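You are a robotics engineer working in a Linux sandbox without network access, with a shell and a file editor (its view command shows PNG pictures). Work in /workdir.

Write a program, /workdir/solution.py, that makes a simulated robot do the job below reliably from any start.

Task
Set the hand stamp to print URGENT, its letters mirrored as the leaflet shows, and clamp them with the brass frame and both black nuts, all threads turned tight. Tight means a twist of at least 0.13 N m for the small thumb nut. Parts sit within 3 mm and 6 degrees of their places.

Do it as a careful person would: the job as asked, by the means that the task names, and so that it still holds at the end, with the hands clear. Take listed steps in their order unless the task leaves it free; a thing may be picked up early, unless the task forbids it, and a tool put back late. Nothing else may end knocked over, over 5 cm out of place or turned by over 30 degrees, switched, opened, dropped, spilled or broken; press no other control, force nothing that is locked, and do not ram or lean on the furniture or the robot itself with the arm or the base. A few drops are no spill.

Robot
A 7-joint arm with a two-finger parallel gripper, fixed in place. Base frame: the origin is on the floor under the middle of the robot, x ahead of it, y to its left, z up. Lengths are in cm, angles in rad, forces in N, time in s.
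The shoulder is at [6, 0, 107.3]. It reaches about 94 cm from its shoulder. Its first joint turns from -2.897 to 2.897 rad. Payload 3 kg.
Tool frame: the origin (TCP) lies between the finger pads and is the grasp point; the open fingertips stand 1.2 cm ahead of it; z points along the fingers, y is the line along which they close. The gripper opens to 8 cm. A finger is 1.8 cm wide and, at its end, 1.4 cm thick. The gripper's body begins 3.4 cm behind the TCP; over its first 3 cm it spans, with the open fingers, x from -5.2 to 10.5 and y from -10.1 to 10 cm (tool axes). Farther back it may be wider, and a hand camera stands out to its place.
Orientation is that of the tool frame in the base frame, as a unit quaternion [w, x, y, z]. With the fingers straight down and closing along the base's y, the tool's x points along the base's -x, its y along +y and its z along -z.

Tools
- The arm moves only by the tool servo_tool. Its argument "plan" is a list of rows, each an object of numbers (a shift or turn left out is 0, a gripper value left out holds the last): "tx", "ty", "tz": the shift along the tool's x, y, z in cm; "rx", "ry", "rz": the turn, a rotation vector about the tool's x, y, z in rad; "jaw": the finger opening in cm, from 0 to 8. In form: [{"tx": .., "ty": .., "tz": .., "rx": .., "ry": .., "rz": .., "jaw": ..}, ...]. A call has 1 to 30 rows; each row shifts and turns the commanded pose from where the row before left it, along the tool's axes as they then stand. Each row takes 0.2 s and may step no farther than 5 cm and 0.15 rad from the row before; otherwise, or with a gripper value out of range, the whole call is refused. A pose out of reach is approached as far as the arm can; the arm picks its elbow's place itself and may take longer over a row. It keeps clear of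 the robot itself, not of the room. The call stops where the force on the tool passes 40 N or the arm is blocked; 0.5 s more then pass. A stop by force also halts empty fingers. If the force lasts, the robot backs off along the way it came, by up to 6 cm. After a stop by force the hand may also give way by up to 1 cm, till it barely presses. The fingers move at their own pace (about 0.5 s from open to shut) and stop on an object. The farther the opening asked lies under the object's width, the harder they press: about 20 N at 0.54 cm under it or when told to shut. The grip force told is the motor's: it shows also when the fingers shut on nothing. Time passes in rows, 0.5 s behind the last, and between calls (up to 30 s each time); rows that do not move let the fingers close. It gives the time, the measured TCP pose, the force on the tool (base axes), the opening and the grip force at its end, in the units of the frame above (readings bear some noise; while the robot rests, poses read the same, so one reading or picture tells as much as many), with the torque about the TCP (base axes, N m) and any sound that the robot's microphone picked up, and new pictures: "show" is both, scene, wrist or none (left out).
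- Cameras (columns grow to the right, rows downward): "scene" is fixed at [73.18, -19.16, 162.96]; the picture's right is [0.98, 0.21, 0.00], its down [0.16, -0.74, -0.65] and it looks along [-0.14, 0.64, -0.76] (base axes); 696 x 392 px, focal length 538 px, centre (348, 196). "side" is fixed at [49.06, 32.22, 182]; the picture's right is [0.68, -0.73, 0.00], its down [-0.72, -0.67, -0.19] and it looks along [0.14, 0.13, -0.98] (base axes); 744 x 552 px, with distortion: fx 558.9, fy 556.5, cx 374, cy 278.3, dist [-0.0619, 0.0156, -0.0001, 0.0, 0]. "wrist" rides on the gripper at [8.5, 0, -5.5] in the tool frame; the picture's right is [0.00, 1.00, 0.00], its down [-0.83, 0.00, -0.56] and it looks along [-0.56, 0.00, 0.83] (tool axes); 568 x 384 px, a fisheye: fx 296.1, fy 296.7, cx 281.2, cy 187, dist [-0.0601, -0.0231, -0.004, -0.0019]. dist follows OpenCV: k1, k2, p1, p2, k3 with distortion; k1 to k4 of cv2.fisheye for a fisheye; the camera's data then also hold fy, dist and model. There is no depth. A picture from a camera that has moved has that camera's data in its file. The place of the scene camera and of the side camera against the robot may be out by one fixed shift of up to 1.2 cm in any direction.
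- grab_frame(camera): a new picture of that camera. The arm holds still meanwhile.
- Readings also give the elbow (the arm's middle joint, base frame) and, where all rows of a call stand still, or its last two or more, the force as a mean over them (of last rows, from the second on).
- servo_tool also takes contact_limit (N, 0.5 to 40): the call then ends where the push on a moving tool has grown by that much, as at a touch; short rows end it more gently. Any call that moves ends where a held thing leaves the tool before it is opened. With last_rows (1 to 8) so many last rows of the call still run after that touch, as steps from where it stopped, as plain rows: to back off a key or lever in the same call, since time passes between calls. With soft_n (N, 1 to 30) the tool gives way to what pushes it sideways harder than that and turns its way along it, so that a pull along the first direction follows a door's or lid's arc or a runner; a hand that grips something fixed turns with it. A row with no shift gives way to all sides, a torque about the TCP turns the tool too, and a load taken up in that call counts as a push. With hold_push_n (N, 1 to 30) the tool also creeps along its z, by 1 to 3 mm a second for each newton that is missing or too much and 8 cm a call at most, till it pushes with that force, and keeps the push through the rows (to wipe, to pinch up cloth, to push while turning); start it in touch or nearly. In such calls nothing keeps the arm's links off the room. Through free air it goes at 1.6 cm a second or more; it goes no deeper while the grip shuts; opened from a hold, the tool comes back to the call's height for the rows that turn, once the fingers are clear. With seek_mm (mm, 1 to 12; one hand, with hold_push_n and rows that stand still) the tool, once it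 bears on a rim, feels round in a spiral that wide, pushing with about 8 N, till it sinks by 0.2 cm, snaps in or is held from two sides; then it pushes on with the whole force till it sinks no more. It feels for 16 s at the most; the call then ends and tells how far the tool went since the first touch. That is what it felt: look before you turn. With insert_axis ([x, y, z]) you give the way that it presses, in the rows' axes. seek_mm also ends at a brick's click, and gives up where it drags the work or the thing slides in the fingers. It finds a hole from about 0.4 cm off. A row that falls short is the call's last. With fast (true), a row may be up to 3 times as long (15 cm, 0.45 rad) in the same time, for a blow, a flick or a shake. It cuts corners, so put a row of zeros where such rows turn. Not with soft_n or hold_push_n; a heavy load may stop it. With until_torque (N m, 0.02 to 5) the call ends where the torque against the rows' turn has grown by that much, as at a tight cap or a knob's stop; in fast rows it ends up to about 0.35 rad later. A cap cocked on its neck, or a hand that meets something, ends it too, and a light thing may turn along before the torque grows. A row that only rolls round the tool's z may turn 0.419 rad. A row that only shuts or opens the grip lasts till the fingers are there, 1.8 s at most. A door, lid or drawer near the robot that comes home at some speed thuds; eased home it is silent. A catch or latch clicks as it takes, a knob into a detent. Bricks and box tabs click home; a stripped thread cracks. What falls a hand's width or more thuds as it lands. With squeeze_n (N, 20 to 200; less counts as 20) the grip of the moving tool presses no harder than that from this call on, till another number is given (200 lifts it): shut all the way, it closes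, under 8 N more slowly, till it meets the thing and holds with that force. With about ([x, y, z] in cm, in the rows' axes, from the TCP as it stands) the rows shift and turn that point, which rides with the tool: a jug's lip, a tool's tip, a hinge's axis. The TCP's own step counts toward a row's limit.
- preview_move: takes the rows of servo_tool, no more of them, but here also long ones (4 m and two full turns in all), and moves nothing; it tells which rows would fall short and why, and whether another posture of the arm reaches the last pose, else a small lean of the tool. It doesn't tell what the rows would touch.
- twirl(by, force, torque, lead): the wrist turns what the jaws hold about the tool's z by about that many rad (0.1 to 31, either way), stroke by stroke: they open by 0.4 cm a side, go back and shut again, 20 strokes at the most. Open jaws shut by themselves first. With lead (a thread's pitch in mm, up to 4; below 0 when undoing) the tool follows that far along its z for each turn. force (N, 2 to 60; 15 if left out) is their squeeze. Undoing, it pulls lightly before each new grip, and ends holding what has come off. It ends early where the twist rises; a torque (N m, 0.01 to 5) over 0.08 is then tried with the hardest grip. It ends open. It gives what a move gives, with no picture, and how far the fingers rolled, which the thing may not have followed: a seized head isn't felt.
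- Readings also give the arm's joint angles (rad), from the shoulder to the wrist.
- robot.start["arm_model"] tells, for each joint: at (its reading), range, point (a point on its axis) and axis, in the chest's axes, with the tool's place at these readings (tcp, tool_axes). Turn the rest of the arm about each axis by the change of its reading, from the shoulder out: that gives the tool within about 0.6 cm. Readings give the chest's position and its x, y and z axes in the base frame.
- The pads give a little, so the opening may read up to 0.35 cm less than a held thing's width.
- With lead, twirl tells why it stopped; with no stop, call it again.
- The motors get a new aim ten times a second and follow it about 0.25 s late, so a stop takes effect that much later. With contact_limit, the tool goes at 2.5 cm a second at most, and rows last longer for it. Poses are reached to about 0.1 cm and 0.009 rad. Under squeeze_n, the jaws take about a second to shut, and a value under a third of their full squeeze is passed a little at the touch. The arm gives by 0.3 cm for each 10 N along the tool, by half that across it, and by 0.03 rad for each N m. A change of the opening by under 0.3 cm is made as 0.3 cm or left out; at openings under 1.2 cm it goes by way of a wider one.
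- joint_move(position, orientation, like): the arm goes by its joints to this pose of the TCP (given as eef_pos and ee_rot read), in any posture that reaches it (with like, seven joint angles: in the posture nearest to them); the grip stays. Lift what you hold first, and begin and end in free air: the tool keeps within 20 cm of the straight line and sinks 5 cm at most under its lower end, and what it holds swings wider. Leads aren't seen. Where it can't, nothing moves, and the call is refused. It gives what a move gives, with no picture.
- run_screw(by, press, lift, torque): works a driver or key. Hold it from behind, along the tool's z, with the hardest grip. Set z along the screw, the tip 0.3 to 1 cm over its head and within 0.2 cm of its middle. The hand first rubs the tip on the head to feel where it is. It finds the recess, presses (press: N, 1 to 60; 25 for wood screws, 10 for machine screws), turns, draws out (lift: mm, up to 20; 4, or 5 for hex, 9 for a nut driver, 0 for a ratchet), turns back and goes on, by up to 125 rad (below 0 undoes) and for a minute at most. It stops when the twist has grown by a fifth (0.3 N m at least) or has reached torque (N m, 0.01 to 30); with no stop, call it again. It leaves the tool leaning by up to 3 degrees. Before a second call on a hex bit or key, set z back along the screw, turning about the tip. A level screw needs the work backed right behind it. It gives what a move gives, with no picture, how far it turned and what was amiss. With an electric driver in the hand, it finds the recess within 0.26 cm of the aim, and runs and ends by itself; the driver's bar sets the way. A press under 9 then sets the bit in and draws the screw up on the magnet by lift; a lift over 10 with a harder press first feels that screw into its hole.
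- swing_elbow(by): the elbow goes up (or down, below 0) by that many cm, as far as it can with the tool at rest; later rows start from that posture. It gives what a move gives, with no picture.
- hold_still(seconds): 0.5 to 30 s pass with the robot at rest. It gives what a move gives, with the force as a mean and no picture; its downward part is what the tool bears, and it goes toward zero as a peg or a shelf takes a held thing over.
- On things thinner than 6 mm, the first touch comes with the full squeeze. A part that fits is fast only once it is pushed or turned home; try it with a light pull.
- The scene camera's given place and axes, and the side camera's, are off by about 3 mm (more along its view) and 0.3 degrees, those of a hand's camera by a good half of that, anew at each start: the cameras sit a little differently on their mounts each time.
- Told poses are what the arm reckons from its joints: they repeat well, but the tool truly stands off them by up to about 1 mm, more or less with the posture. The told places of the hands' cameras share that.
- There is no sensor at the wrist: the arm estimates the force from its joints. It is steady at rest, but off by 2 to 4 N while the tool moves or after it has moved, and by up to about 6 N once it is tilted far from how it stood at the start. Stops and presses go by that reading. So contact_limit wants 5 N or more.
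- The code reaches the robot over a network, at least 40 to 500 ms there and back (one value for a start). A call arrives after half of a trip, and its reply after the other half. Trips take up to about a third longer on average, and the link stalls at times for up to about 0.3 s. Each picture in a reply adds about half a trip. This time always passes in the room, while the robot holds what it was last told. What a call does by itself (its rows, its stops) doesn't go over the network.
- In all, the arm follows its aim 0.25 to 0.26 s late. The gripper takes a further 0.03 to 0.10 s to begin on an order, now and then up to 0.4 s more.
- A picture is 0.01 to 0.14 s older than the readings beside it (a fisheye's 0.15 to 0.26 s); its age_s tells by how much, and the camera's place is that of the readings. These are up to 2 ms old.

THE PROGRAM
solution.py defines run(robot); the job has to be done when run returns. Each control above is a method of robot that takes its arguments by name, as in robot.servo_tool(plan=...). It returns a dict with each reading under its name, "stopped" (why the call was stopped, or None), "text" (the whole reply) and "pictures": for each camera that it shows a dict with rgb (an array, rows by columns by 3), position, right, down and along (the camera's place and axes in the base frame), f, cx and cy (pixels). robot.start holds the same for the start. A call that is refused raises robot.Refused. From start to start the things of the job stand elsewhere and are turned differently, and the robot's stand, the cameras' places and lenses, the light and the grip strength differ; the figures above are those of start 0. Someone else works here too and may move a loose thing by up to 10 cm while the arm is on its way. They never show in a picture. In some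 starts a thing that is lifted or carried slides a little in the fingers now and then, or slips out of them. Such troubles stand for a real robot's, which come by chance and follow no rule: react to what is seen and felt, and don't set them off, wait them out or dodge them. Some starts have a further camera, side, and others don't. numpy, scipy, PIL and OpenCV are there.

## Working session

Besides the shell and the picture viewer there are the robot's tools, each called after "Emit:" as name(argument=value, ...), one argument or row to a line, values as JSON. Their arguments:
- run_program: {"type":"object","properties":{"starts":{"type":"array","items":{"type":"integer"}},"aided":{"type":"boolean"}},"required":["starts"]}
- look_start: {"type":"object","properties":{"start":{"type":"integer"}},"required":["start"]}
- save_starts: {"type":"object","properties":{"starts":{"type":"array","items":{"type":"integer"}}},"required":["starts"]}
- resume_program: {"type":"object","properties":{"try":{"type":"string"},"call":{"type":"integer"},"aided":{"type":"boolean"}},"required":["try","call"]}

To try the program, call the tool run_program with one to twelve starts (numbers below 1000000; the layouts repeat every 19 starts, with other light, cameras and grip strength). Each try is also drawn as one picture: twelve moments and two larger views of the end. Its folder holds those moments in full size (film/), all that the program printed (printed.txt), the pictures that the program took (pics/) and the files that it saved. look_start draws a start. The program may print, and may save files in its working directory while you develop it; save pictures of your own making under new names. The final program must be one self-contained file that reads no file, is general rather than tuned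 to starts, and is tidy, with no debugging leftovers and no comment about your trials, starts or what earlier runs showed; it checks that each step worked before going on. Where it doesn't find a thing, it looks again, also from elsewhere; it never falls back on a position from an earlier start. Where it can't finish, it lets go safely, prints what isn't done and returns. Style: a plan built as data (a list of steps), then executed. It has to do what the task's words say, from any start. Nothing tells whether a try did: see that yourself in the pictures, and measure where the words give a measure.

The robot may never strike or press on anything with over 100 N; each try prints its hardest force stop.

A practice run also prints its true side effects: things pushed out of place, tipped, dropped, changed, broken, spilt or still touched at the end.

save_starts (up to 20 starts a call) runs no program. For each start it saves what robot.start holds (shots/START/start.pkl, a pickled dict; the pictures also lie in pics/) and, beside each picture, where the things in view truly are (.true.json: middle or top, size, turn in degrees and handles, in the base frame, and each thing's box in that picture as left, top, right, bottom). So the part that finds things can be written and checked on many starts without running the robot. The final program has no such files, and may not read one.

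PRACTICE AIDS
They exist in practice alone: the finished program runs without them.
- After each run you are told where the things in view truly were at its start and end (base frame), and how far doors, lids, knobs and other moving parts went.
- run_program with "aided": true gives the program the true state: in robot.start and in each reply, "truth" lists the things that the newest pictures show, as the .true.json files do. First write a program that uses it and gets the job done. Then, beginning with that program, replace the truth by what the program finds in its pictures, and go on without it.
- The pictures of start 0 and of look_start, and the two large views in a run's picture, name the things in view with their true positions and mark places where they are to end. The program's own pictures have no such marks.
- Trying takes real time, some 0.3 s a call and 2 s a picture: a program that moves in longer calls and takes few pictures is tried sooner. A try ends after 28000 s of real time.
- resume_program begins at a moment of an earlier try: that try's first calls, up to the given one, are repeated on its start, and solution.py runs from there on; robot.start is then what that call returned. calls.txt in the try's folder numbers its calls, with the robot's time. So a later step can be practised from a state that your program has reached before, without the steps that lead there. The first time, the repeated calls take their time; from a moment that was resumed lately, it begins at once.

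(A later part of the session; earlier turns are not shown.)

View /workdir/v/a.png

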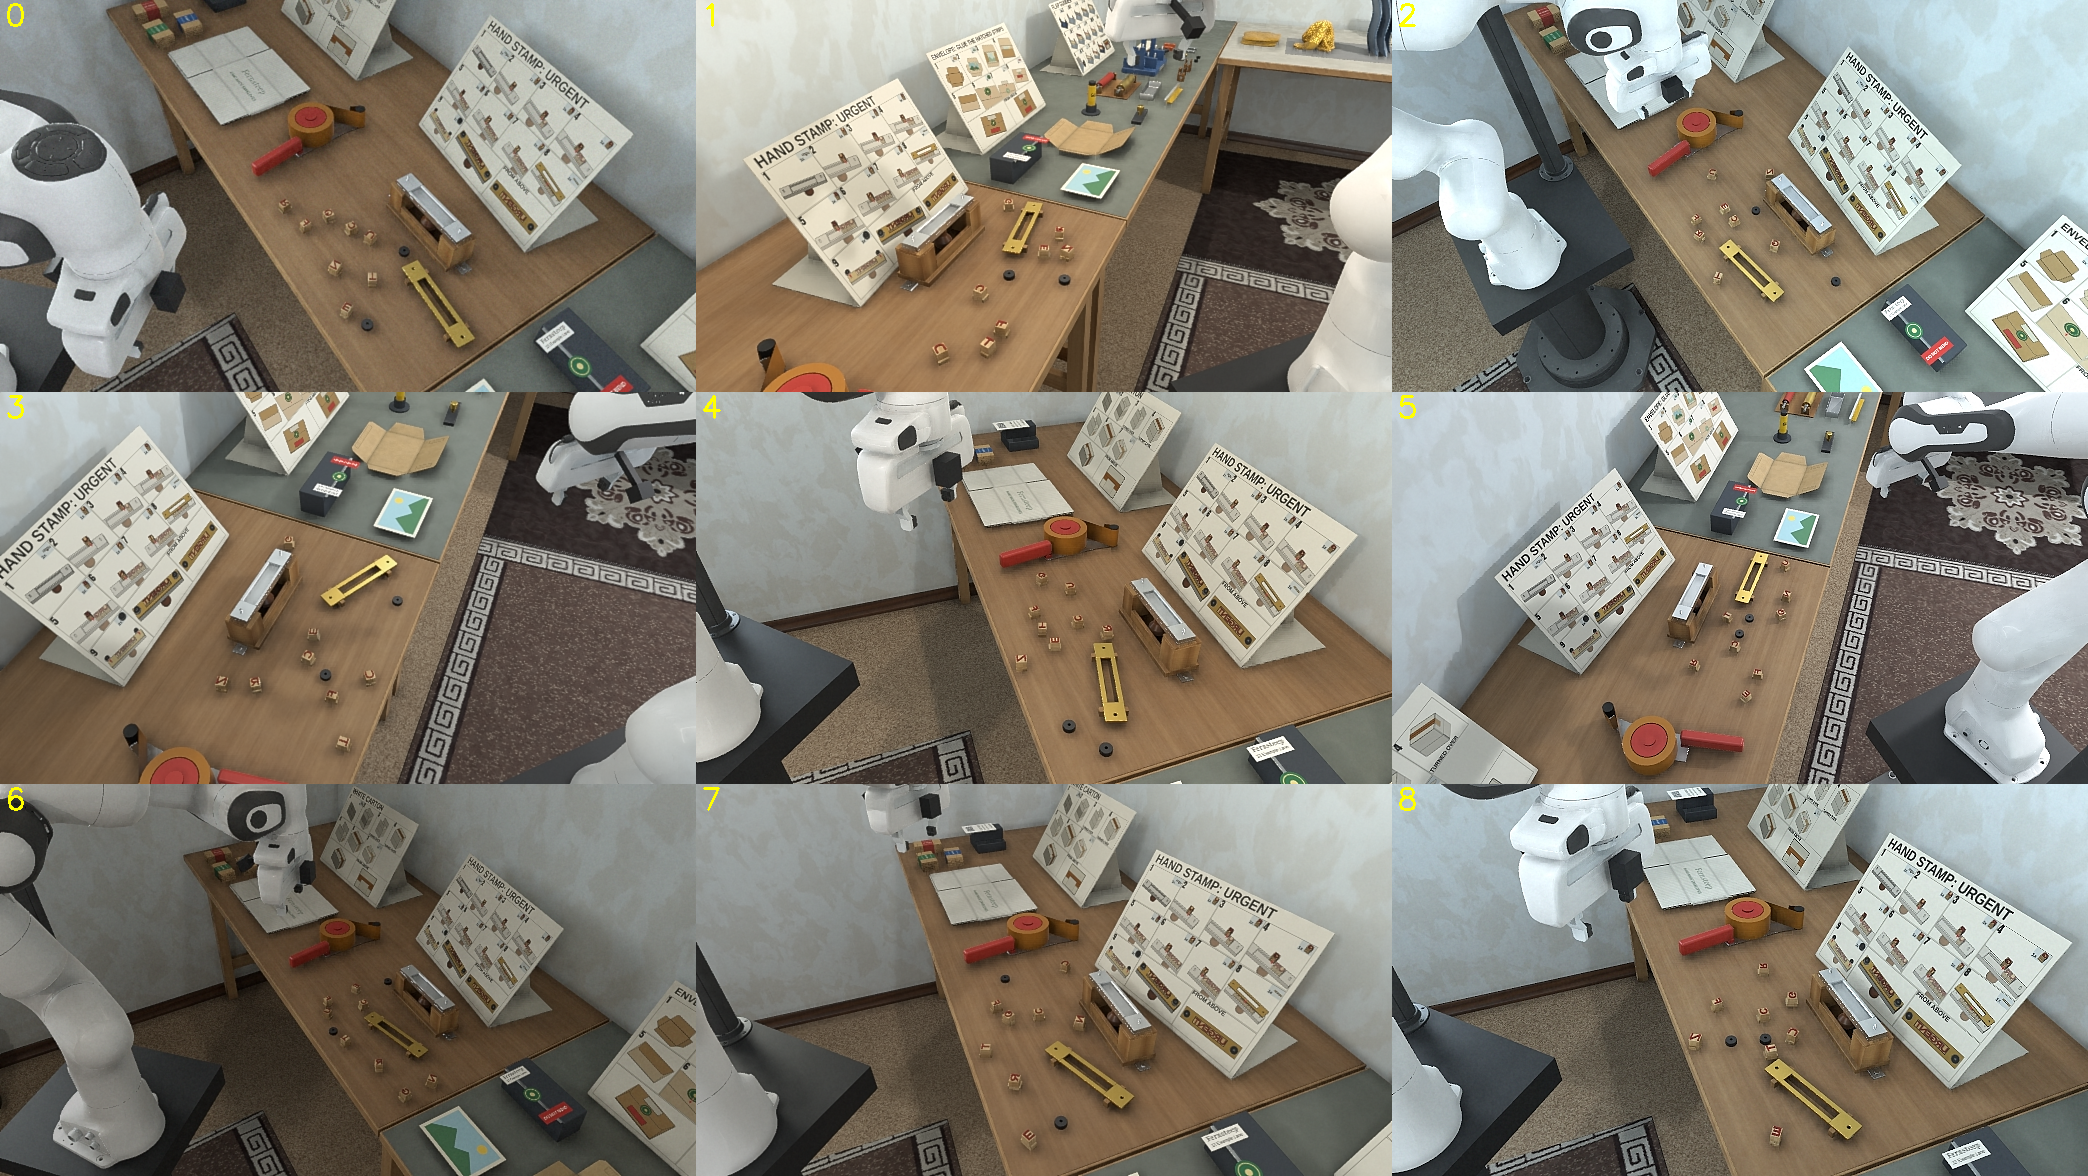

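View /workdir/v/b.png

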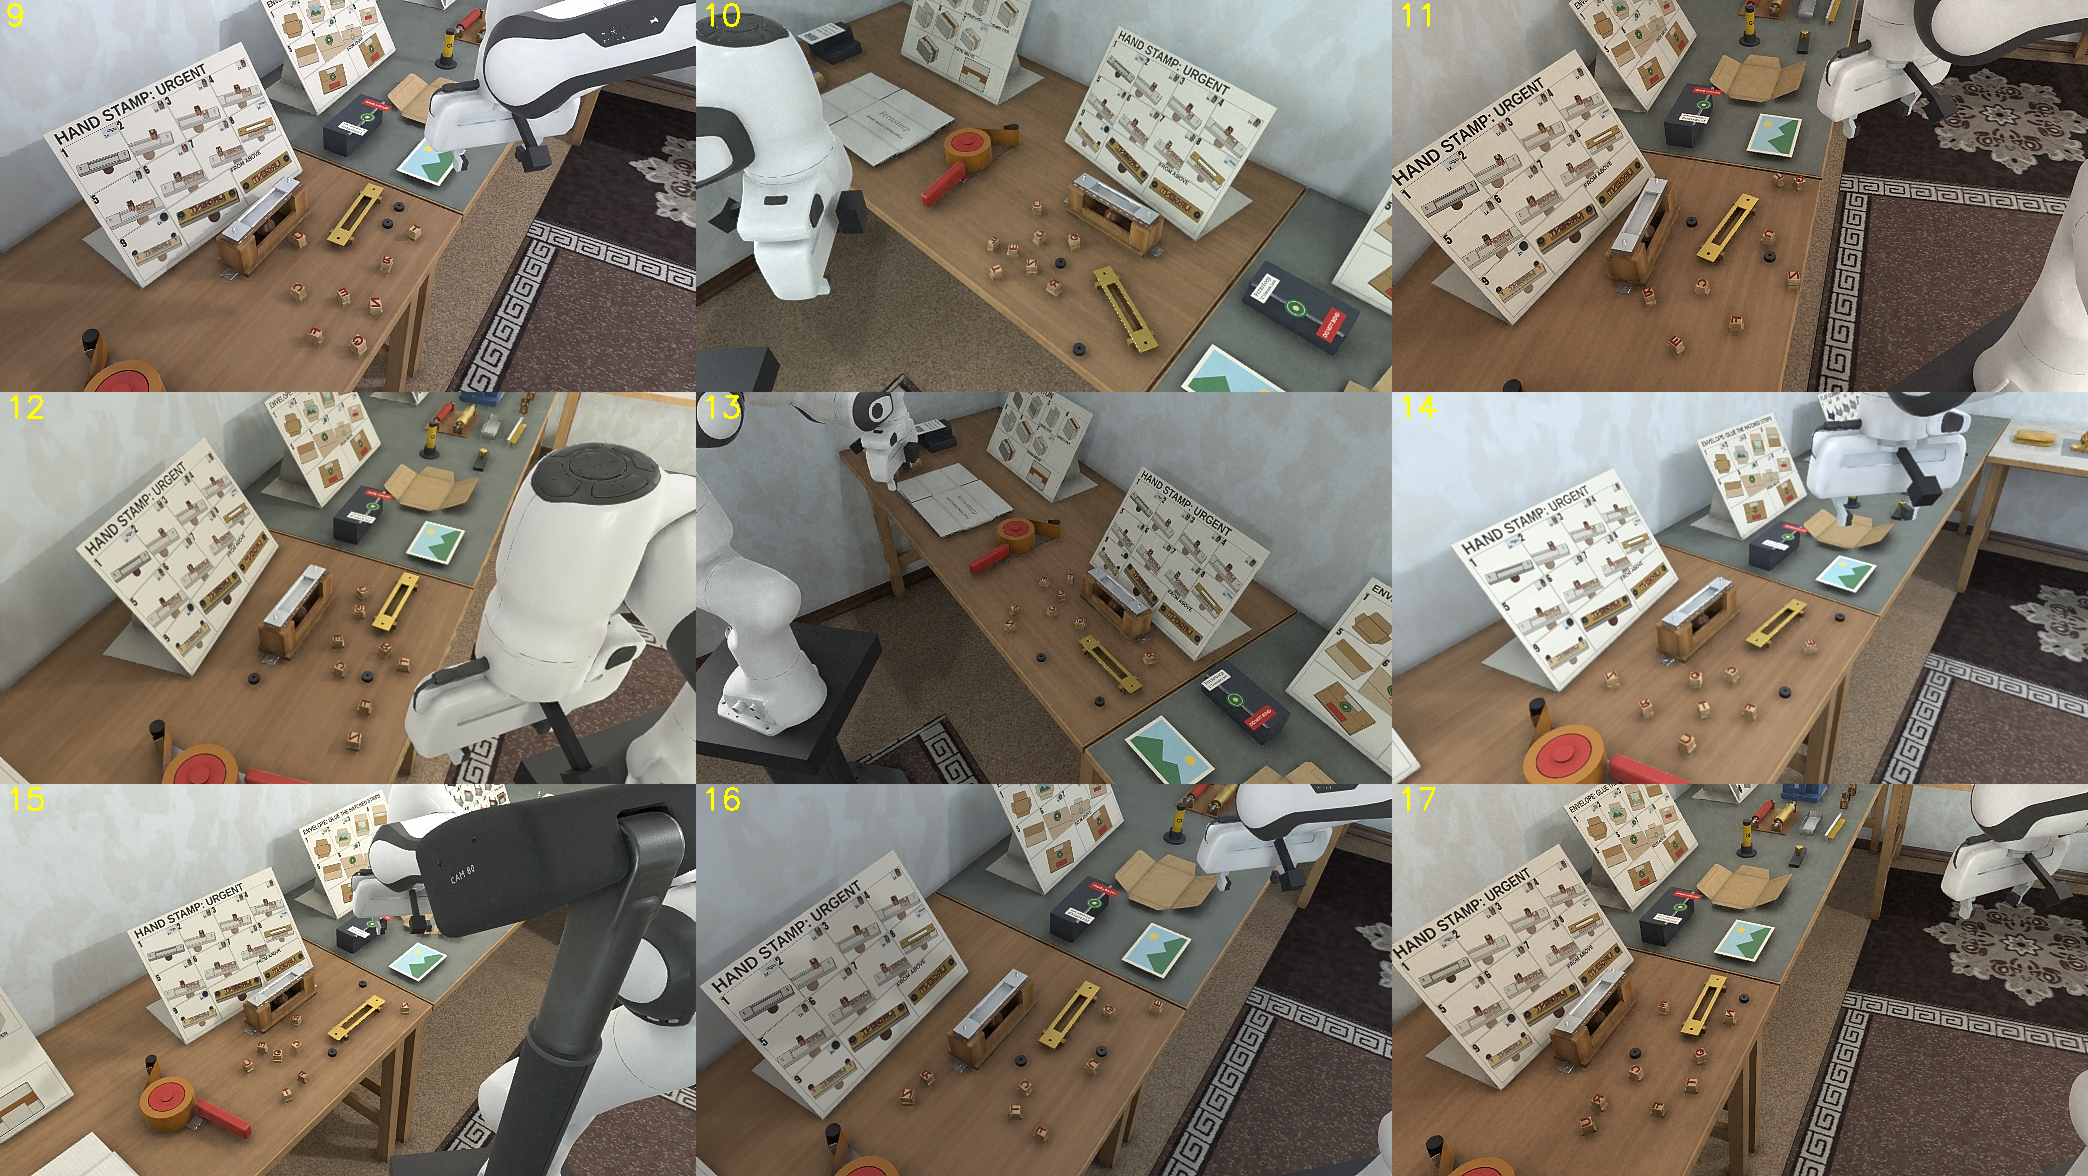

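```bash
cd /workdir; cat > cam.py <<'E'
import numpy as np, cv2, pickle, json
def proj(c,P):
    P=np.asarray(P,float); R=np.array([c['right'],c['down'],c['along']],float)
    q=(P-np.asarray(c['position'],float))@R.T
    x,y,z=q[...,0],q[...,1],q[...,2]
    fy=c.get('fy',c['f']); d=c.get('dist'); m=c.get('model')
    if m=='fisheye':
        r=np.hypot(x,y)+1e-12; t=np.arctan2(r,z); t2=t*t
        td=t*(1+t2*(d[0]+t2*(d[1]+t2*(d[2]+t2*d[3])))); u=x/r*td; v=y/r*td
    else:
        u=x/z; v=y/z
        if d is not None:
            r2=u*u+v*v; k=1+r2*(d[0]+r2*(d[1]+r2*d[4]))
            u,v=u*k+2*d[2]*u*v+d[3]*(r2+2*u*u), v*k+d[2]*(r2+2*v*v)+2*d[3]*u*v
    return np.stack([c['cx']+c['f']*u,c['cy']+fy*v],-1)
def ortho(c,cx,cy,z,w,h,res,yaw=0):
    xs=(np.arange(int(w/res))+.5)*res-w/2; ys=h/2-(np.arange(int(h/res))+.5)*res
    X,Y=np.meshgrid(xs,ys); co,si=np.cos(yaw),np.sin(yaw)
    P=np.stack([cx+co*X-si*Y,cy+si*X+co*Y,np.full_like(X,z)],-1)
    uv=proj(c,P).astype(np.float32)
    return cv2.remap(c['rgb'],uv[...,0],uv[...,1],cv2.INTER_CUBIC)
def start(s): return pickle.load(open(f'/workdir/shots/{s}/start.pkl','rb'))
def save(n,im): cv2.imwrite(f'/workdir/v/{n}.png',im[...,::-1] if im.ndim==3 else im)
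E
python3 -c "
from cam import *
out=[]
for s in range(19):
    st=start(s); c=st['pictures']['side']
    im=ortho(c,55,40,82,80,80,0.2)
    g=im.astype(float); m=((g.min(2)>0.85*g.max(2))&(g[...,2]>=g[...,0]*0.95)&(g.min(2)>110)).astype(np.uint8)
    n,l,stt,ce=cv2.connectedComponentsWithStats(cv2.morphologyEx(m,cv2.MORPH_OPEN,np.ones((5,5))))
    for i in range(1,n):
        pts=np.argwhere(l==i)[:,::-1].astype(np.float32); (x,y),(w,h),a=cv2.minAreaRect(pts)
        if 16<max(w,h)*.2<21 and 2.5<min(w,h)*.2<5:
            X,Y=15+x*.2,80-y*.2
            print(s,round(X,1),round(Y,1),round(w*.2,1),round(h*.2,1),round(a),'dist',round(np.hypot(X-6,Y),1),'az',round(np.degrees(np.arctan2(Y,X-6))))
    cv2.putText(im,str(s),(5,25),0,1,(255,255,0),2)
    cv2.circle(im,(int((6-15)/.2),400),int(80.7/.2),(255,0,0),1)
    out.append(im)
out.append(out[0]*0)
save('a',np.vstack([np.hstack(out[r*5:r*5+5]) for r in range(4)]))
"
```

```text
0 75.5 50.2 18.2 3.5 45 dist 85.7 az 36
1 58.5 47.1 18.1 3.4 45 dist 70.5 az 42
2 33.1 59.6 18.2 3.6 0 dist 65.5 az 66
3 66.0 40.1 18.4 3.5 45 dist 72.2 az 34
5 61.6 43.7 18.4 3.5 45 dist 70.7 az 38
7 54.8 49.8 18.2 3.4 45 dist 69.7 az 46
7 61.0 8.0 18.2 4.5 45 dist 55.5 az 8
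8 62.3 50.2 18.4 3.5 45 dist 75.4 az 42
9 66.3 46.6 18.4 3.5 45 dist 76.2 az 38
10 79.7 47.0 18.2 3.4 45 dist 87.3 az 33
11 62.5 35.9 18.1 3.1 45 dist 66.9 az 32
12 58.9 46.8 18.2 3.4 45 dist 70.6 az 41
13 72.5 39.8 18.2 3.5 45 dist 77.5 az 31
14 68.8 42.8 18.1 3.4 45 dist 76.0 az 34
15 61.8 42.6 18.4 3.4 45 dist 70.2 az 37
16 54.7 50.3 18.5 3.7 45 dist 70.0 az 46
18 58.7 39.8 18.2 3.5 45 dist 66.0 az 37
```

View /workdir/v/a.png

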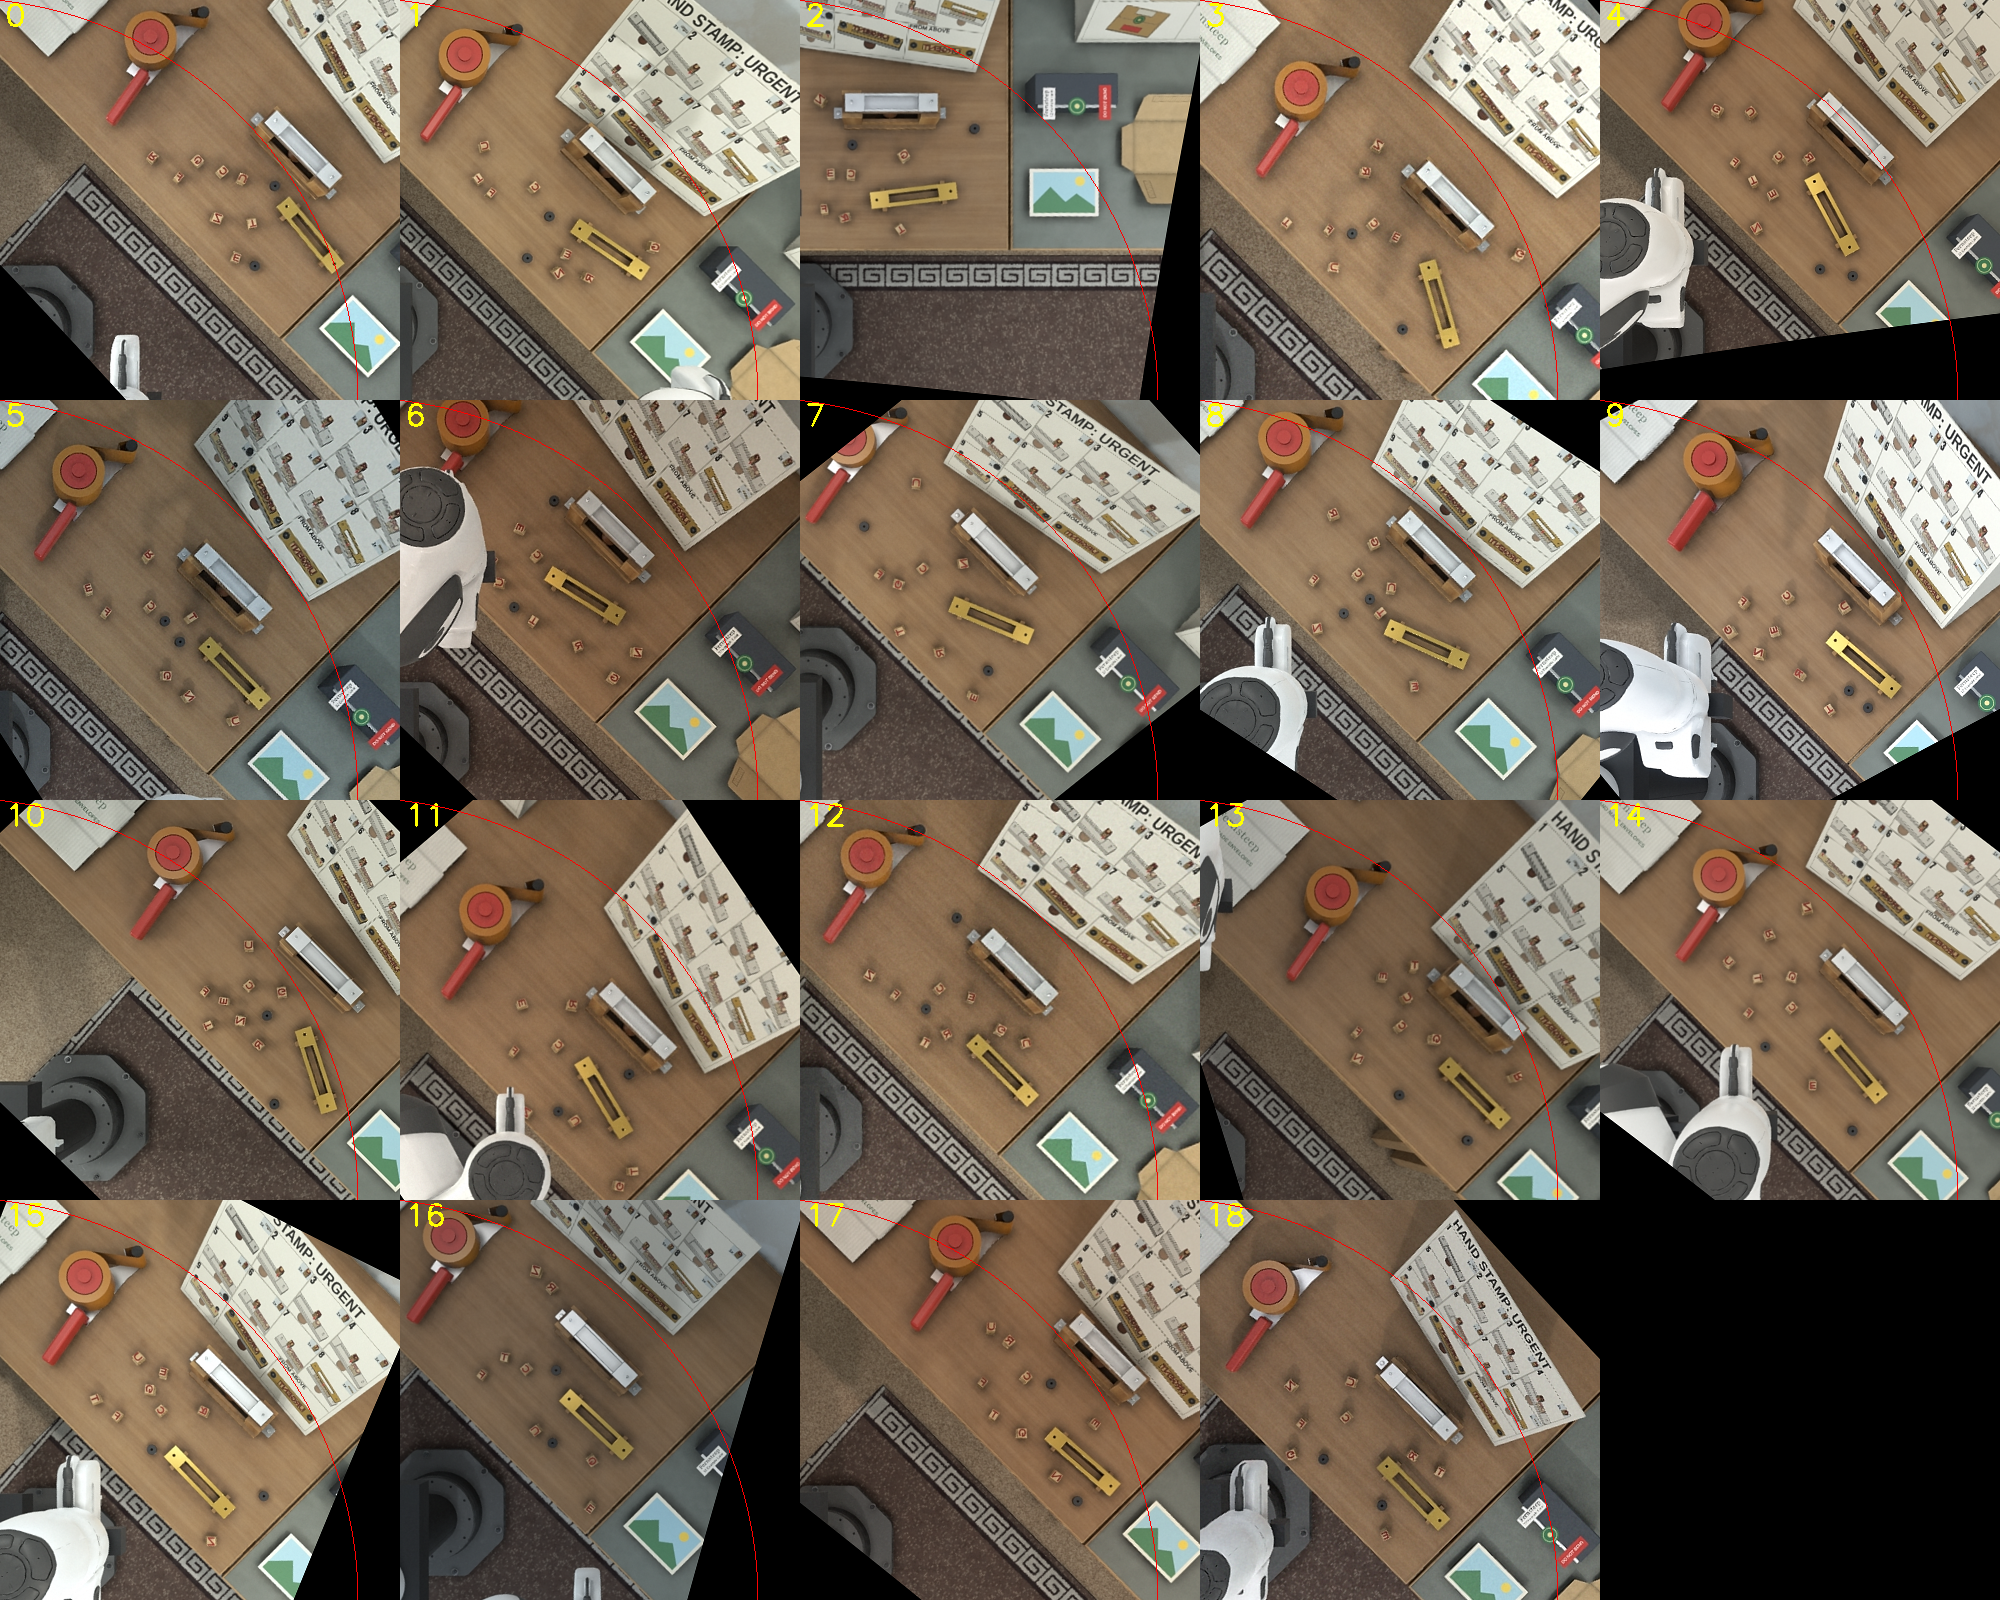

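```bash
cd /workdir; cat > base.py <<'E'
import numpy as np, pickle, time
from scipy.spatial.transform import Rotation as Rot
DOWN=np.diag([-1.,1.,-1.])
def Rz(a): return Rot.from_rotvec([0,0,a]).as_matrix()
def rot(r):
    w,x,y,z=r['ee_rot']; return Rot.from_quat([x,y,z,w]).as_matrix()
class A:
    def __init__(s,robot):
        s.r=robot; s.last=robot.start; s.log=[]; s.p=np.array(s.last['eef_pos'],float); s.R=rot(s.last)
    def rows(s,p,R,step=4.5,astep=0.14,p0=None,R0=None):
        p0=s.p if p0 is None else p0; R0=s.R if R0 is None else R0
        rv=Rot.from_matrix(R0.T@R).as_rotvec(); d=np.asarray(p,float)-p0
        n=max(1,int(np.ceil(max(np.linalg.norm(d)/step,np.linalg.norm(rv)/astep))))
        out=[];Rc=R0
        for i in range(n):
            t=Rc.T@d/n; out.append(dict(zip(['tx','ty','tz','rx','ry','rz'],map(float,[*t,*(rv/n)])))); Rc=Rc@Rot.from_rotvec(rv/n).as_matrix()
        return out
    def note(s,r,tag=''):
        s.last=r; s.log.append((tag,{k:v for k,v in r.items()})); return r
    def go(s,p,R,jaw=None,step=4.5,astep=0.14,still=0,tag='',**kw):
        rows=s.rows(p,R,step,astep)+[{'tx':0.}]*still
        if jaw is not None: rows[0]=dict(rows[0],jaw=jaw)
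        while rows:
            r=s.r.servo_tool(plan=rows[:30],**(kw if len(rows)<=30 else {k:v for k,v in kw.items() if k!='show'})); rows=rows[30:]
            s.note(r,tag)
            if r['stopped']: break
        e=np.array(r['eef_pos'])-p; ea=Rot.from_matrix(rot(r)@R.T).as_rotvec()
        print(tag,'t',r['time_s'],'err',e.round(2),np.degrees(ea).round(2),'F',r['ft_force'],'gap',r['finger_gap'],r['grasp_force'],r['stopped'])
        s.p=np.array(r['eef_pos'],float); s.R=rot(r)
        return r
    def dump(s): pickle.dump(s.log,open('log.pkl','wb'))
E
cat > ex1.py <<'E'
def run(robot):
    a=A(robot)
    T={t['name']:t for t in robot.start['truth']}
    print(robot.start.keys(), list(T))
    H=np.array([58.7,39.6,82.])
    for psi,dz in [(45,15),(45,5),(-45,5),(-45,10),(0,5),(90,5),(135,5),(135,10)]:
        r=a.go(H+[0,0,dz],Rz(np.radians(psi))@DOWN,show='wrist',still=2,tag=f'holder {psi} {dz}')
    print(r['text'])
    for jaw in (0,2,4):
        r=a.go(H+[0,0,10],Rz(np.radians(135))@DOWN,jaw=jaw,show='wrist',still=4,tag=f'jaw {jaw}')
    for n in ['letter u block','letter n block']:
        c=np.array(T[n]['centre'])
        a.go([a.p[0],a.p[1],92],a.R,jaw=8)
        a.go([c[0],c[1],92],Rz(np.radians(45))@DOWN)
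        for k in range(4):
            psi=(T[n]['yaw']+90*k+80)%360-80
            if psi>235: continue
            a.go([c[0],c[1],84],Rz(np.radians(80))@DOWN)
            r=a.go([c[0],c[1],79],Rz(np.radians(psi))@DOWN,show='wrist',still=2,tag=f'{n} {psi}')
    a.go([a.p[0],a.p[1],88],Rz(np.radians(80))@DOWN)
    for n in ['brass frame','small thumb nut']:
        c=np.array(T[n]['centre'])
        a.go([c[0],c[1],88],Rz(np.radians(45))@DOWN)
        for psi in (45,-45):
            r=a.go([c[0],c[1],79],Rz(np.radians(psi))@DOWN,show='wrist',still=2,tag=f'{n} {psi}')
    a.go([45,30,100],Rz(np.radians(45))@DOWN)
    for d in (78,79,80,81,82,84,86,88):
        for tilt in (0,15):
            p=np.array([6+d*np.cos(.63),d*np.sin(.63),83]); R=Rz(.63)@Rot.from_rotvec([0,-np.radians(tilt),0]).as_matrix()@DOWN
            print(d,tilt,robot.preview_move(plan=a.rows(p,R,1000,10))['text'])
    a.dump()
E
cat base.py ex1.py > solution.py
```

```text
(no output)
```

Emit:
run_program(
  starts=[18],
  aided=true,
)

```text
start 18: the program ran to its end; ended at 89 s after 53 calls; force stops 0; side effects: none; picture: runs/002_start18/film.png
truly, at the start (base frame, cm): letter u block middle [44.3, 43.5, 75.2], turned 71.0 degrees; letter r block middle [57.2, 28.0, 75.2], turned 54.0 degrees; letter g block middle [31.7, 28.2, 75.2], turned -161.0 degrees; letter e block middle [51.5, 11.2, 75.2], turned 27.0 degrees; letter n block middle [31.6, 42.8, 75.2], turned -130.0 degrees; letter t block middle [63.1, 24.6, 75.2], turned -31.0 degrees; brass frame middle [57.4, 20.0, 75.6], turned -45.0 degrees; small thumb nut middle [50.7, 17.2, 74.5], turned -165.0 degrees; small thumb nut middle [38.3, 27.0, 74.5], turned 21.0 degrees; letter f block middle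 [33.8, 34.8, 75.2], turned -39.0 degrees; letter c block middle [43.2, 36.0, 75.2], turned -49.0 degrees; stamp holder middle [58.7, 39.6, 79.5], turned -45.0 degrees; frame rest middle [57.4, 20.0, 74.7], turned -45.0 degrees
truly, at the end (base frame, cm): letter u block middle [44.3, 43.5, 75.2], turned 71.0 degrees; letter r block middle [57.2, 28.0, 75.2], turned 54.0 degrees; letter g block middle [31.7, 28.2, 75.2], turned -161.0 degrees; letter e block middle [51.5, 11.2, 75.2], turned 27.0 degrees; letter n block middle [31.6, 42.8, 75.2], turned -130.0 degrees; letter t block middle [63.1, 24.6, 75.2], turned -31.0 degrees; brass frame middle [57.4, 20.0, 75.6], turned -45.0 degrees; small thumb nut middle [50.7, 17.2, 74.5], turned -165.0 degrees; small thumb nut middle [38.3, 27.0, 74.5], turned 21.0 degrees; stamp holder middle [58.7, 39.6, 79.5], turned -45.0 degrees; letter c block middle [43.2, 36.0, 75.2], turned -49.0 degrees; letter f block middle [33.8, 34.8, 75.2], turned -39.0 degrees; frame rest middle [57.4, 20.0, 74.7], turned -45.0 degrees; stamp leaflet middle [71.8, 52.7, 87.3], turned -58.0 degrees; red tape gun middle [26.5, 59.6, 76.9], turned 55.0 degrees; sender label middle [81.7, 16.9, 80.5], turned 45.0 degrees
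truly, parts that move: white carton right bottom flap turns from 90 (shut) to 0 (open) degrees: -0 at the start, -0 to -0 on the way, -0 at the end; white carton right wall turns from 90 (shut) to 0 (open) degrees: 2 at the start, 2 to 2 on the way, 2 at the end
6  0.51] F [-0.8, 0.5, 0.9] gap 8.0 0.0 None
letter n block 50.0 t 63.9 err [-0.08  0.01  0.03] [-0.35  0.21 -0.2 ] F [-0.3, 0.3, 1.1] gap 8.0 0.1 None
 t 65.2 err [ 0.04 -0.08  0.04] [ 0.4  -0.12  0.34] F [-0.2, -1.5, -0.5] gap 8.0 0.0 None
letter n block 140.0 t 67.8 err [ 0.02  0.07 -0.06] [-0.28  0.23 -0.39] F [-1.2, 0.3, 1.1] gap 8.0 0.1 None
 t 70.0 err [-0.05 -0.01  0.04] [ 0.32 -0.03  0.02] F [-1.3, -0.6, -0.8] gap 8.0 0.1 None
 t 72.1 err [ 0.03 -0.08  0.04] [-0.11 -0.04  0.13] F [-0.4, 0.4, 0.9] gap 8.0 0.0 None
brass frame 45 t 73.7 err [-0.01  0.06  0.02] [-0.21 -0.09 -0.23] F [-0.4, -0.1, 0.5] gap 8.0 0.0 None
brass frame -45 t 77.1 err [-0.08 -0.01  0.04] [-0.04 -0.11  0.33] F [0.3, 1.5, 1.5] gap 8.0 0.0 None
 t 80.3 err [0.09 0.06 0.03] [ 0.11  0.04 -0.08] F [-0.4, 0.5, -0.2] gap 8.0 0.1 None
small thumb nut 45 t 81.9 err [-0.04 -0.01  0.07] [ 0.11  0.04 -0.23] F [-0.3, 0.2, 0.2] gap 8.0 0.0 None
small thumb nut -45 t 85.2 err [-0.03 -0.01 -0.08] [-0.3  -0.12 -0.03] F [-0.8, -0.7, 0.2] gap 8.0 0.1 None
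 t 88.4 err [ 0.08 -0.05  0.02] [0.38 0.28 0.43] F [-0.6, -0.2, 0.8] gap 8.0 0.0 None
78 0 every row is in reach
78 15 every row is in reach
79 0 every row is in reach
79 15 every row is in reach
80 0 every row is in reach
80 15 every row is in reach
81 0 would fall short: row 1 (row 1: the arm is stretched; short by 0.4 cm and 0.0 rad; no clear posture reaches the last pose from here; it does with the tool turned by [0.524, -0.087, 0.0] rad about the base axes)
81 15 every row is in reach
82 0 would fall short: row 1 (row 1: the arm is stretched; short by 1.5 cm and 0.0 rad; no clear posture reaches the last pose from here; it does with the tool turned by [0.314, -0.419, 0.0] rad about the base axes)
82 15 every row is in reach
84 0 would fall short: row 1 (row 1: the arm is stretched; short by 3.7 cm and 0.017 rad; no clear posture reaches the last pose from here)
84 15 every row is in reach
86 0 would fall short: row 1 (row 1: the arm is stretched; short by 5.8 cm and 0.017 rad; no clear posture reaches the last pose from here)
86 15 would fall short: row 1 (row 1: the arm is stretched; short by 0.6 cm and 0.0 rad; no clear posture reaches the last pose from here)
88 0 would fall short: row 1 (row 1: the arm is stretched; short by 7.9 cm and 0.035 rad; no clear posture reaches the last pose from here)
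88 15 would fall short: row 1 (row 1: the arm is stretched; short by 3.0 cm and 0.017 rad; no clear posture reaches the last pose from here)
```

```bash
cd /workdir; ls runs runs/002_start18 runs/002_start18/pics; cat runs/002_start18/printed.txt | head -60; head -5 runs/002_start18/calls.txt
```

```text
runs:
002_start18

runs/002_start18:
calls.txt
film
film.png
log.pkl
pics
printed.txt
solution.py

runs/002_start18/pics:
000_scene.json
000_scene.png
000_side.json
000_side.png
000_wrist.json
000_wrist.png
001_wrist.json
001_wrist.png
002_wrist.json
002_wrist.png
003_wrist.json
003_wrist.png
005_wrist.json
005_wrist.png
006_wrist.json
006_wrist.png
007_wrist.json
007_wrist.png
009_wrist.json
009_wrist.png
010_wrist.json
010_wrist.png
011_wrist.json
011_wrist.png
013_wrist.json
013_wrist.png
014_wrist.json
014_wrist.png
019_wrist.json
019_wrist.png
021_wrist.json
021_wrist.png
024_wrist.json
024_wrist.png
029_wrist.json
029_wrist.png
032_wrist.json
032_wrist.png
035_wrist.json
035_wrist.png
038_wrist.json
038_wrist.png
042_wrist.json
042_wrist.png
043_wrist.json
043_wrist.png
046_wrist.json
046_wrist.png
047_wrist.json
047_wrist.png
dict_keys(['stopped', 'text', 'time_s', 'eef_pos', 'ee_rot', 'ft_force', 'ft_torque', 'finger_gap', 'grasp_force', 'joint angles', 'elbow', 'chest position', 'chest axes', 'truth', 'pictures', 'arm_model']) ['letter u block', 'letter r block', 'letter g block', 'letter e block', 'letter n block', 'letter t block', 'brass frame', 'small thumb nut', 'letter f block', 'letter c block', 'stamp holder', 'frame rest']
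holder 45 15 t 2.6 err [0.   0.01 0.03] [ 0.    0.   -0.08] F [0.2, -1.1, -0.4] gap 8.0 0.0 None
holder 45 5 t 4.2 err [-0.01  0.02  0.01] [ 0.    0.   -0.23] F [0.4, -0.3, 0.9] gap 8.0 0.0 None
holder -45 5 t 7.5 err [-0.04  0.01  0.01] [0.09 0.21 0.44] F [0.2, -0.1, 1.1] gap 8.0 0.1 None
holder -45 10 t 8.9 err [0.04 0.01 0.  ] [-0.09 -0.21 -0.13] F [-0.4, -1.0, 0.9] gap 8.0 0.0 None
holder 0 5 t 11.1 err [-0.04  0.04  0.01] [-0.11 -0.11  0.11] F [-1.1, 0.1, 0.1] gap 8.0 0.0 None
holder 90 5 t 14.5 err [-0.06  0.02  0.04] [-0.08 -0.08 -0.16] F [0.3, -0.9, 0.7] gap 8.0 0.0 None
holder 135 5 t 16.7 err [-0.02  0.01 -0.03] [0.19 0.17 0.33] F [-0.3, -0.3, 0.5] gap 8.0 0.0 None
holder 135 10 t 18.1 err [ 0.03  0.02 -0.02] [-0.02  0.26 -0.18] F [0.1, 1.3, -0.1] gap 8.0 0.0 None
time_s: 18.1
eef_pos: [58.73, 39.62, 91.98]
ee_rot: [0.001, 0.923, -0.384, -0.002]
ft_force: [0.1, 1.3, -0.1]
mean force: [-0.13, 0.98, 0.0]
ft_torque: [-0.12, 0.15, 0.03]
finger_gap: 8.0
grasp_force: 0.0
joint angles: [0.408, 0.518, 0.265, 1.761, -0.164, 0.887, -1.607]
elbow: [25.9, 11.0, 130.8]
joints allow a turn about the tool's z of: [4.189, -2.443]
chest position: [0.01, 0.0, 107.31]
chest axes: [[1.0, 0.0, 0.0], [0.0, 1.0, 0.0], [0.0, 0.0, 1.0]]
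jaw 0 t 19.7 err [ 0.   -0.06  0.02] [-0.04 -0.11 -0.18] F [0.0, 0.0, 0.0] gap 0.0 33.1 None
jaw 2 t 21.2 err [-0.02  0.02 -0.01] [-0.04 -0.11  0.23] F [-0.5, 0.3, -0.2] gap 2.0 0.0 None
jaw 4 t 22.9 err [-0.02  0.02 -0.01] [-0.04 -0.11  0.23] F [-0.4, 0.3, -0.3] gap 4.0 0.0 None
 t 23.9 err [ 0.    0.   -0.01] [ 0.   -0.   -0.51] F [-0.5, 0.1, -0.2] gap 8.0 0.1 None
 t 26.9 err [ 0.1  -0.11  0.02] [-0.15  0.06 -0.23] F [0.7, -0.1, 0.3] gap 8.0 0.1 None
 t 28.6 err [-0.04  0.07  0.01] [0.25 0.06 0.59] F [-1.5, -1.2, 0.9] gap 8.0 0.1 None
letter u block 71.0 t 29.9 err [-0.04 -0.01  0.06] [-0.28 -0.2  -0.22] F [0.3, -0.1, 1.0] gap 8.0 0.1 None
 t 30.9 err [ 0.06 -0.05  0.02] [ 0.32 -0.03 -0.14] F [-0.1, -0.2, 0.9] gap 8.0 0.1 None
letter u block 161.0 t 34.0 err [-0.05  0.03 -0.07] [-0.11  0.02  0.11] F [-2.0, 0.9, 0.2] gap 8.0 0.1 None
 t 36.8 err [-0.02  0.   -0.02] [ 0.25  0.06 -0.14] F [-1.1, 0.5, 0.2] gap 8.0 0.0 None
letter u block -19.0 t 40.5 err [ 0.    0.   -0.02] [-0.11  0.02  0.47] F [-0.6, -0.9, 1.4] gap 8.0 0.0 None
 t 41.7 err [-0.04  0.01  0.02] [ 0.09 -0.13  0.  ] F [0.5, 0.3, -0.2] gap 8.0 0.1 None
 t 43.9 err [0.04 0.07 0.05] [-0.19  0.17 -0.08] F [0.3, -0.6, 0.6] gap 8.0 0.0 None
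 t 45.4 err [ 0.   -0.02  0.08] [0.18 0.15 0.34] F [0.1, -1.6, 1.7] gap 8.0 0.0 None
letter n block 230.0 t 50.2 err [-0.04  0.   -0.07] [-0.36 -0.04 -0.46] F [-1.3, -0.5, 0.5] gap 8.0 0.1 None
 t 54.6 err [-0.01 -0.03  0.09] [0.09 0.07 0.1 ] F [0.1, -1.0, -0.7] gap 8.0 0.0 None
letter n block -40.0 t 58.5 err [-0.04 -0.04 -0.05] [ 0.11 -0.04 -0.24] F [0.8, -0.7, 0.5] gap 8.0 0.1 None
 t 62.1 err [ 0.01 -0.02  0.06] [-0.01 -0.16  0.51] F [-0.8, 0.5, 0.9] gap 8.0 0.0 None
letter n block 50.0 t 63.9 err [-0.08  0.01  0.03] [-0.35  0.21 -0.2 ] F [-0.3, 0.3, 1.1] gap 8.0 0.1 None
 t 65.2 err [ 0.04 -0.08  0.04] [ 0.4  -0.12  0.34] F [-0.2, -1.5, -0.5] gap 8.0 0.0 None
letter n block 140.0 t 67.8 err [ 0.02  0.07 -0.06] [-0.28  0.23 -0.39] F [-1.2, 0.3, 1.1] gap 8.0 0.1 None
 t 70.0 err [-0.05 -0.01  0.04] [ 0.32 -0.03  0.02] F [-1.3, -0.6, -0.8] gap 8.0 0.1 None
 t 72.1 err [ 0.03 -0.08  0.04] [-0.11 -0.04  0.13] F [-0.4, 0.4, 0.9] gap 8.0 0.0 None
brass frame 45 t 73.7 err [-0.01  0.06  0.02] [-0.21 -0.09 -0.23] F [-0.4, -0.1, 0.5] gap 8.0 0.0 None
brass frame -45 t 77.1 err [-0.08 -0.01  0.04] [-0.04 -0.11  0.33] F [0.3, 1.5, 1.5] gap 8.0 0.0 None
 t 80.3 err [0.09 0.06 0.03] [ 0.11  0.04 -0.08] F [-0.4, 0.5, -0.2] gap 8.0 0.1 None
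small thumb nut 45 t 81.9 err [-0.04 -0.01  0.07] [ 0.11  0.04 -0.23] F [-0.3, 0.2, 0.2] gap 8.0 0.0 None
small thumb nut -45 t 85.2 err [-0.03 -0.01 -0.08] [-0.3  -0.12 -0.03] F [-0.8, -0.7, 0.2] gap 8.0 0.1 None
 t 88.4 err [ 0.08 -0.05  0.02] [0.38 0.28 0.43] F [-0.6, -0.2, 0.8] gap 8.0 0.0 None
78 0 every row is in reach
78 15 every row is in reach
79 0 every row is in reach
79 15 every row is in reach
80 0 every row is in reach
80 15 every row is in reach
81 0 would fall short: row 1 (row 1: the arm is stretched; short by 0.4 cm and 0.0 rad; no clear posture reaches the last pose from here; it does with the tool turned by [0.524, -0.087, 0.0] rad about the base axes)
81 15 every row is in reach
82 0 would fall short: row 1 (row 1: the arm is stretched; short by 1.5 cm and 0.0 rad; no clear posture reaches the last pose from here; it does with the tool turned by [0.314, -0.419, 0.0] rad about the base axes)
1 2.6 s servo_tool
2 4.2 s servo_tool
3 7.5 s servo_tool
4 8.9 s servo_tool
5 11.1 s servo_tool
```

View /workdir/runs/002_start18/film.png

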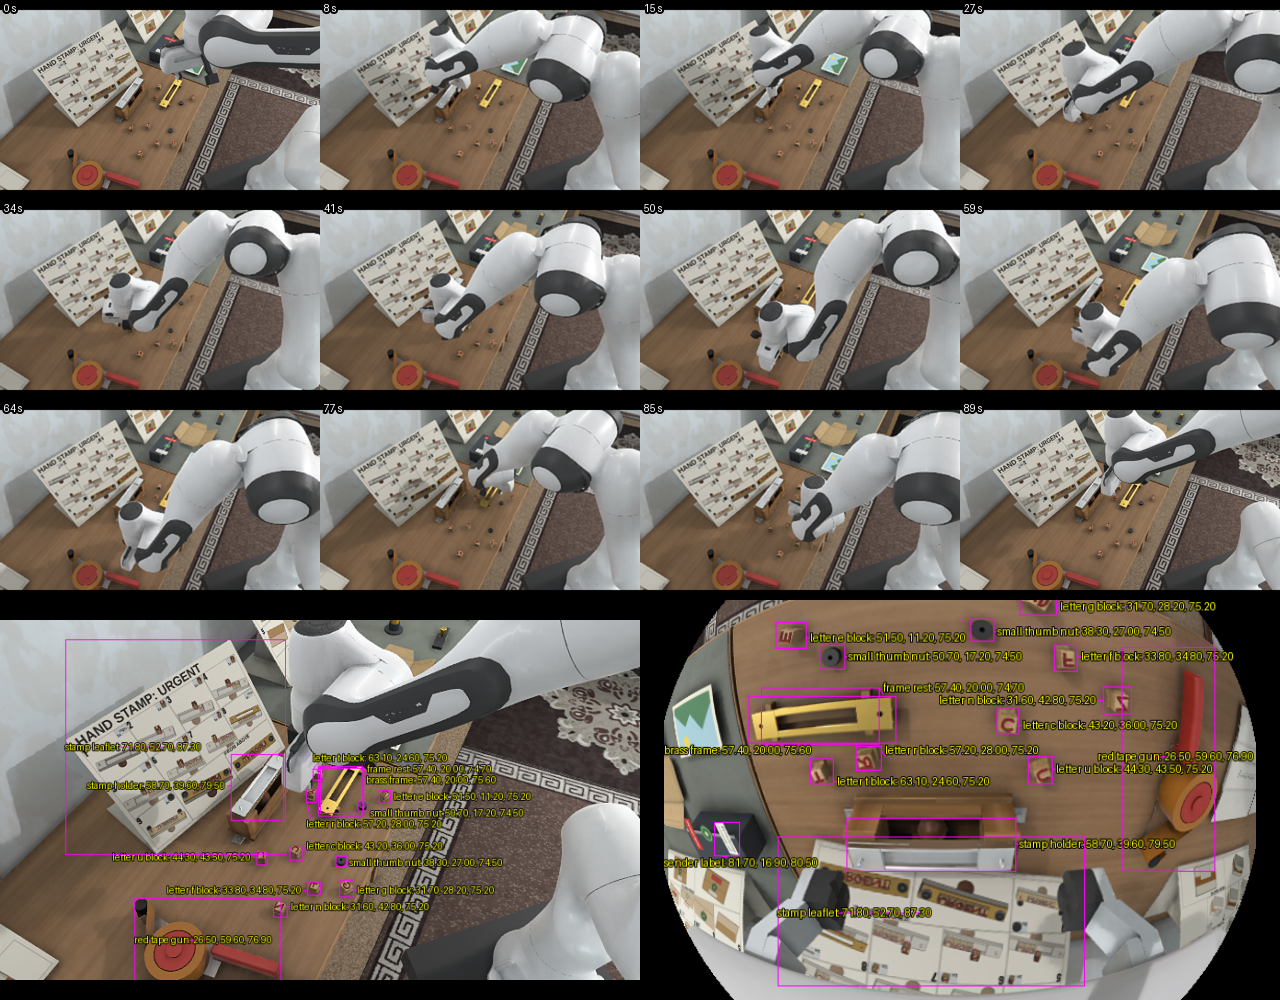

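```bash
cd /workdir; cat > mont.py <<'E'
import cv2,sys,numpy as np
# mont.py out cols scale x0 y0 x1 y1 files...
o,cols,sc,x0,y0,x1,y1=sys.argv[1],int(sys.argv[2]),float(sys.argv[3]),*map(int,sys.argv[4:8])
ims=[]
for f in sys.argv[8:]:
    i=cv2.resize(cv2.imread(f)[y0:y1,x0:x1],None,fx=sc,fy=sc,interpolation=cv2.INTER_CUBIC); cv2.putText(i,f.split('/')[-1][:-4],(5,18),0,.6,(0,255,255),1); ims.append(i)
while len(ims)%cols: ims.append(ims[0]*0)
cv2.imwrite(f'v/{o}.png',np.vstack([np.hstack(ims[i:i+cols]) for i in range(0,len(ims),cols)]))
E
P=runs/002_start18/pics; python3 mont.py a 2 1.6 0 0 568 384 $P/002_wrist.png $P/003_wrist.png $P/010_wrist.png $P/011_wrist.png; python3 mont.py b 4 4 220 130 340 260 $P/0{19,21,24,29,32,35,38,46}_wrist.png;  python3 mont.py c 2 1.5 0 0 568 384 $P/0{42,43}_wrist.png
```

```text
(no output)
```

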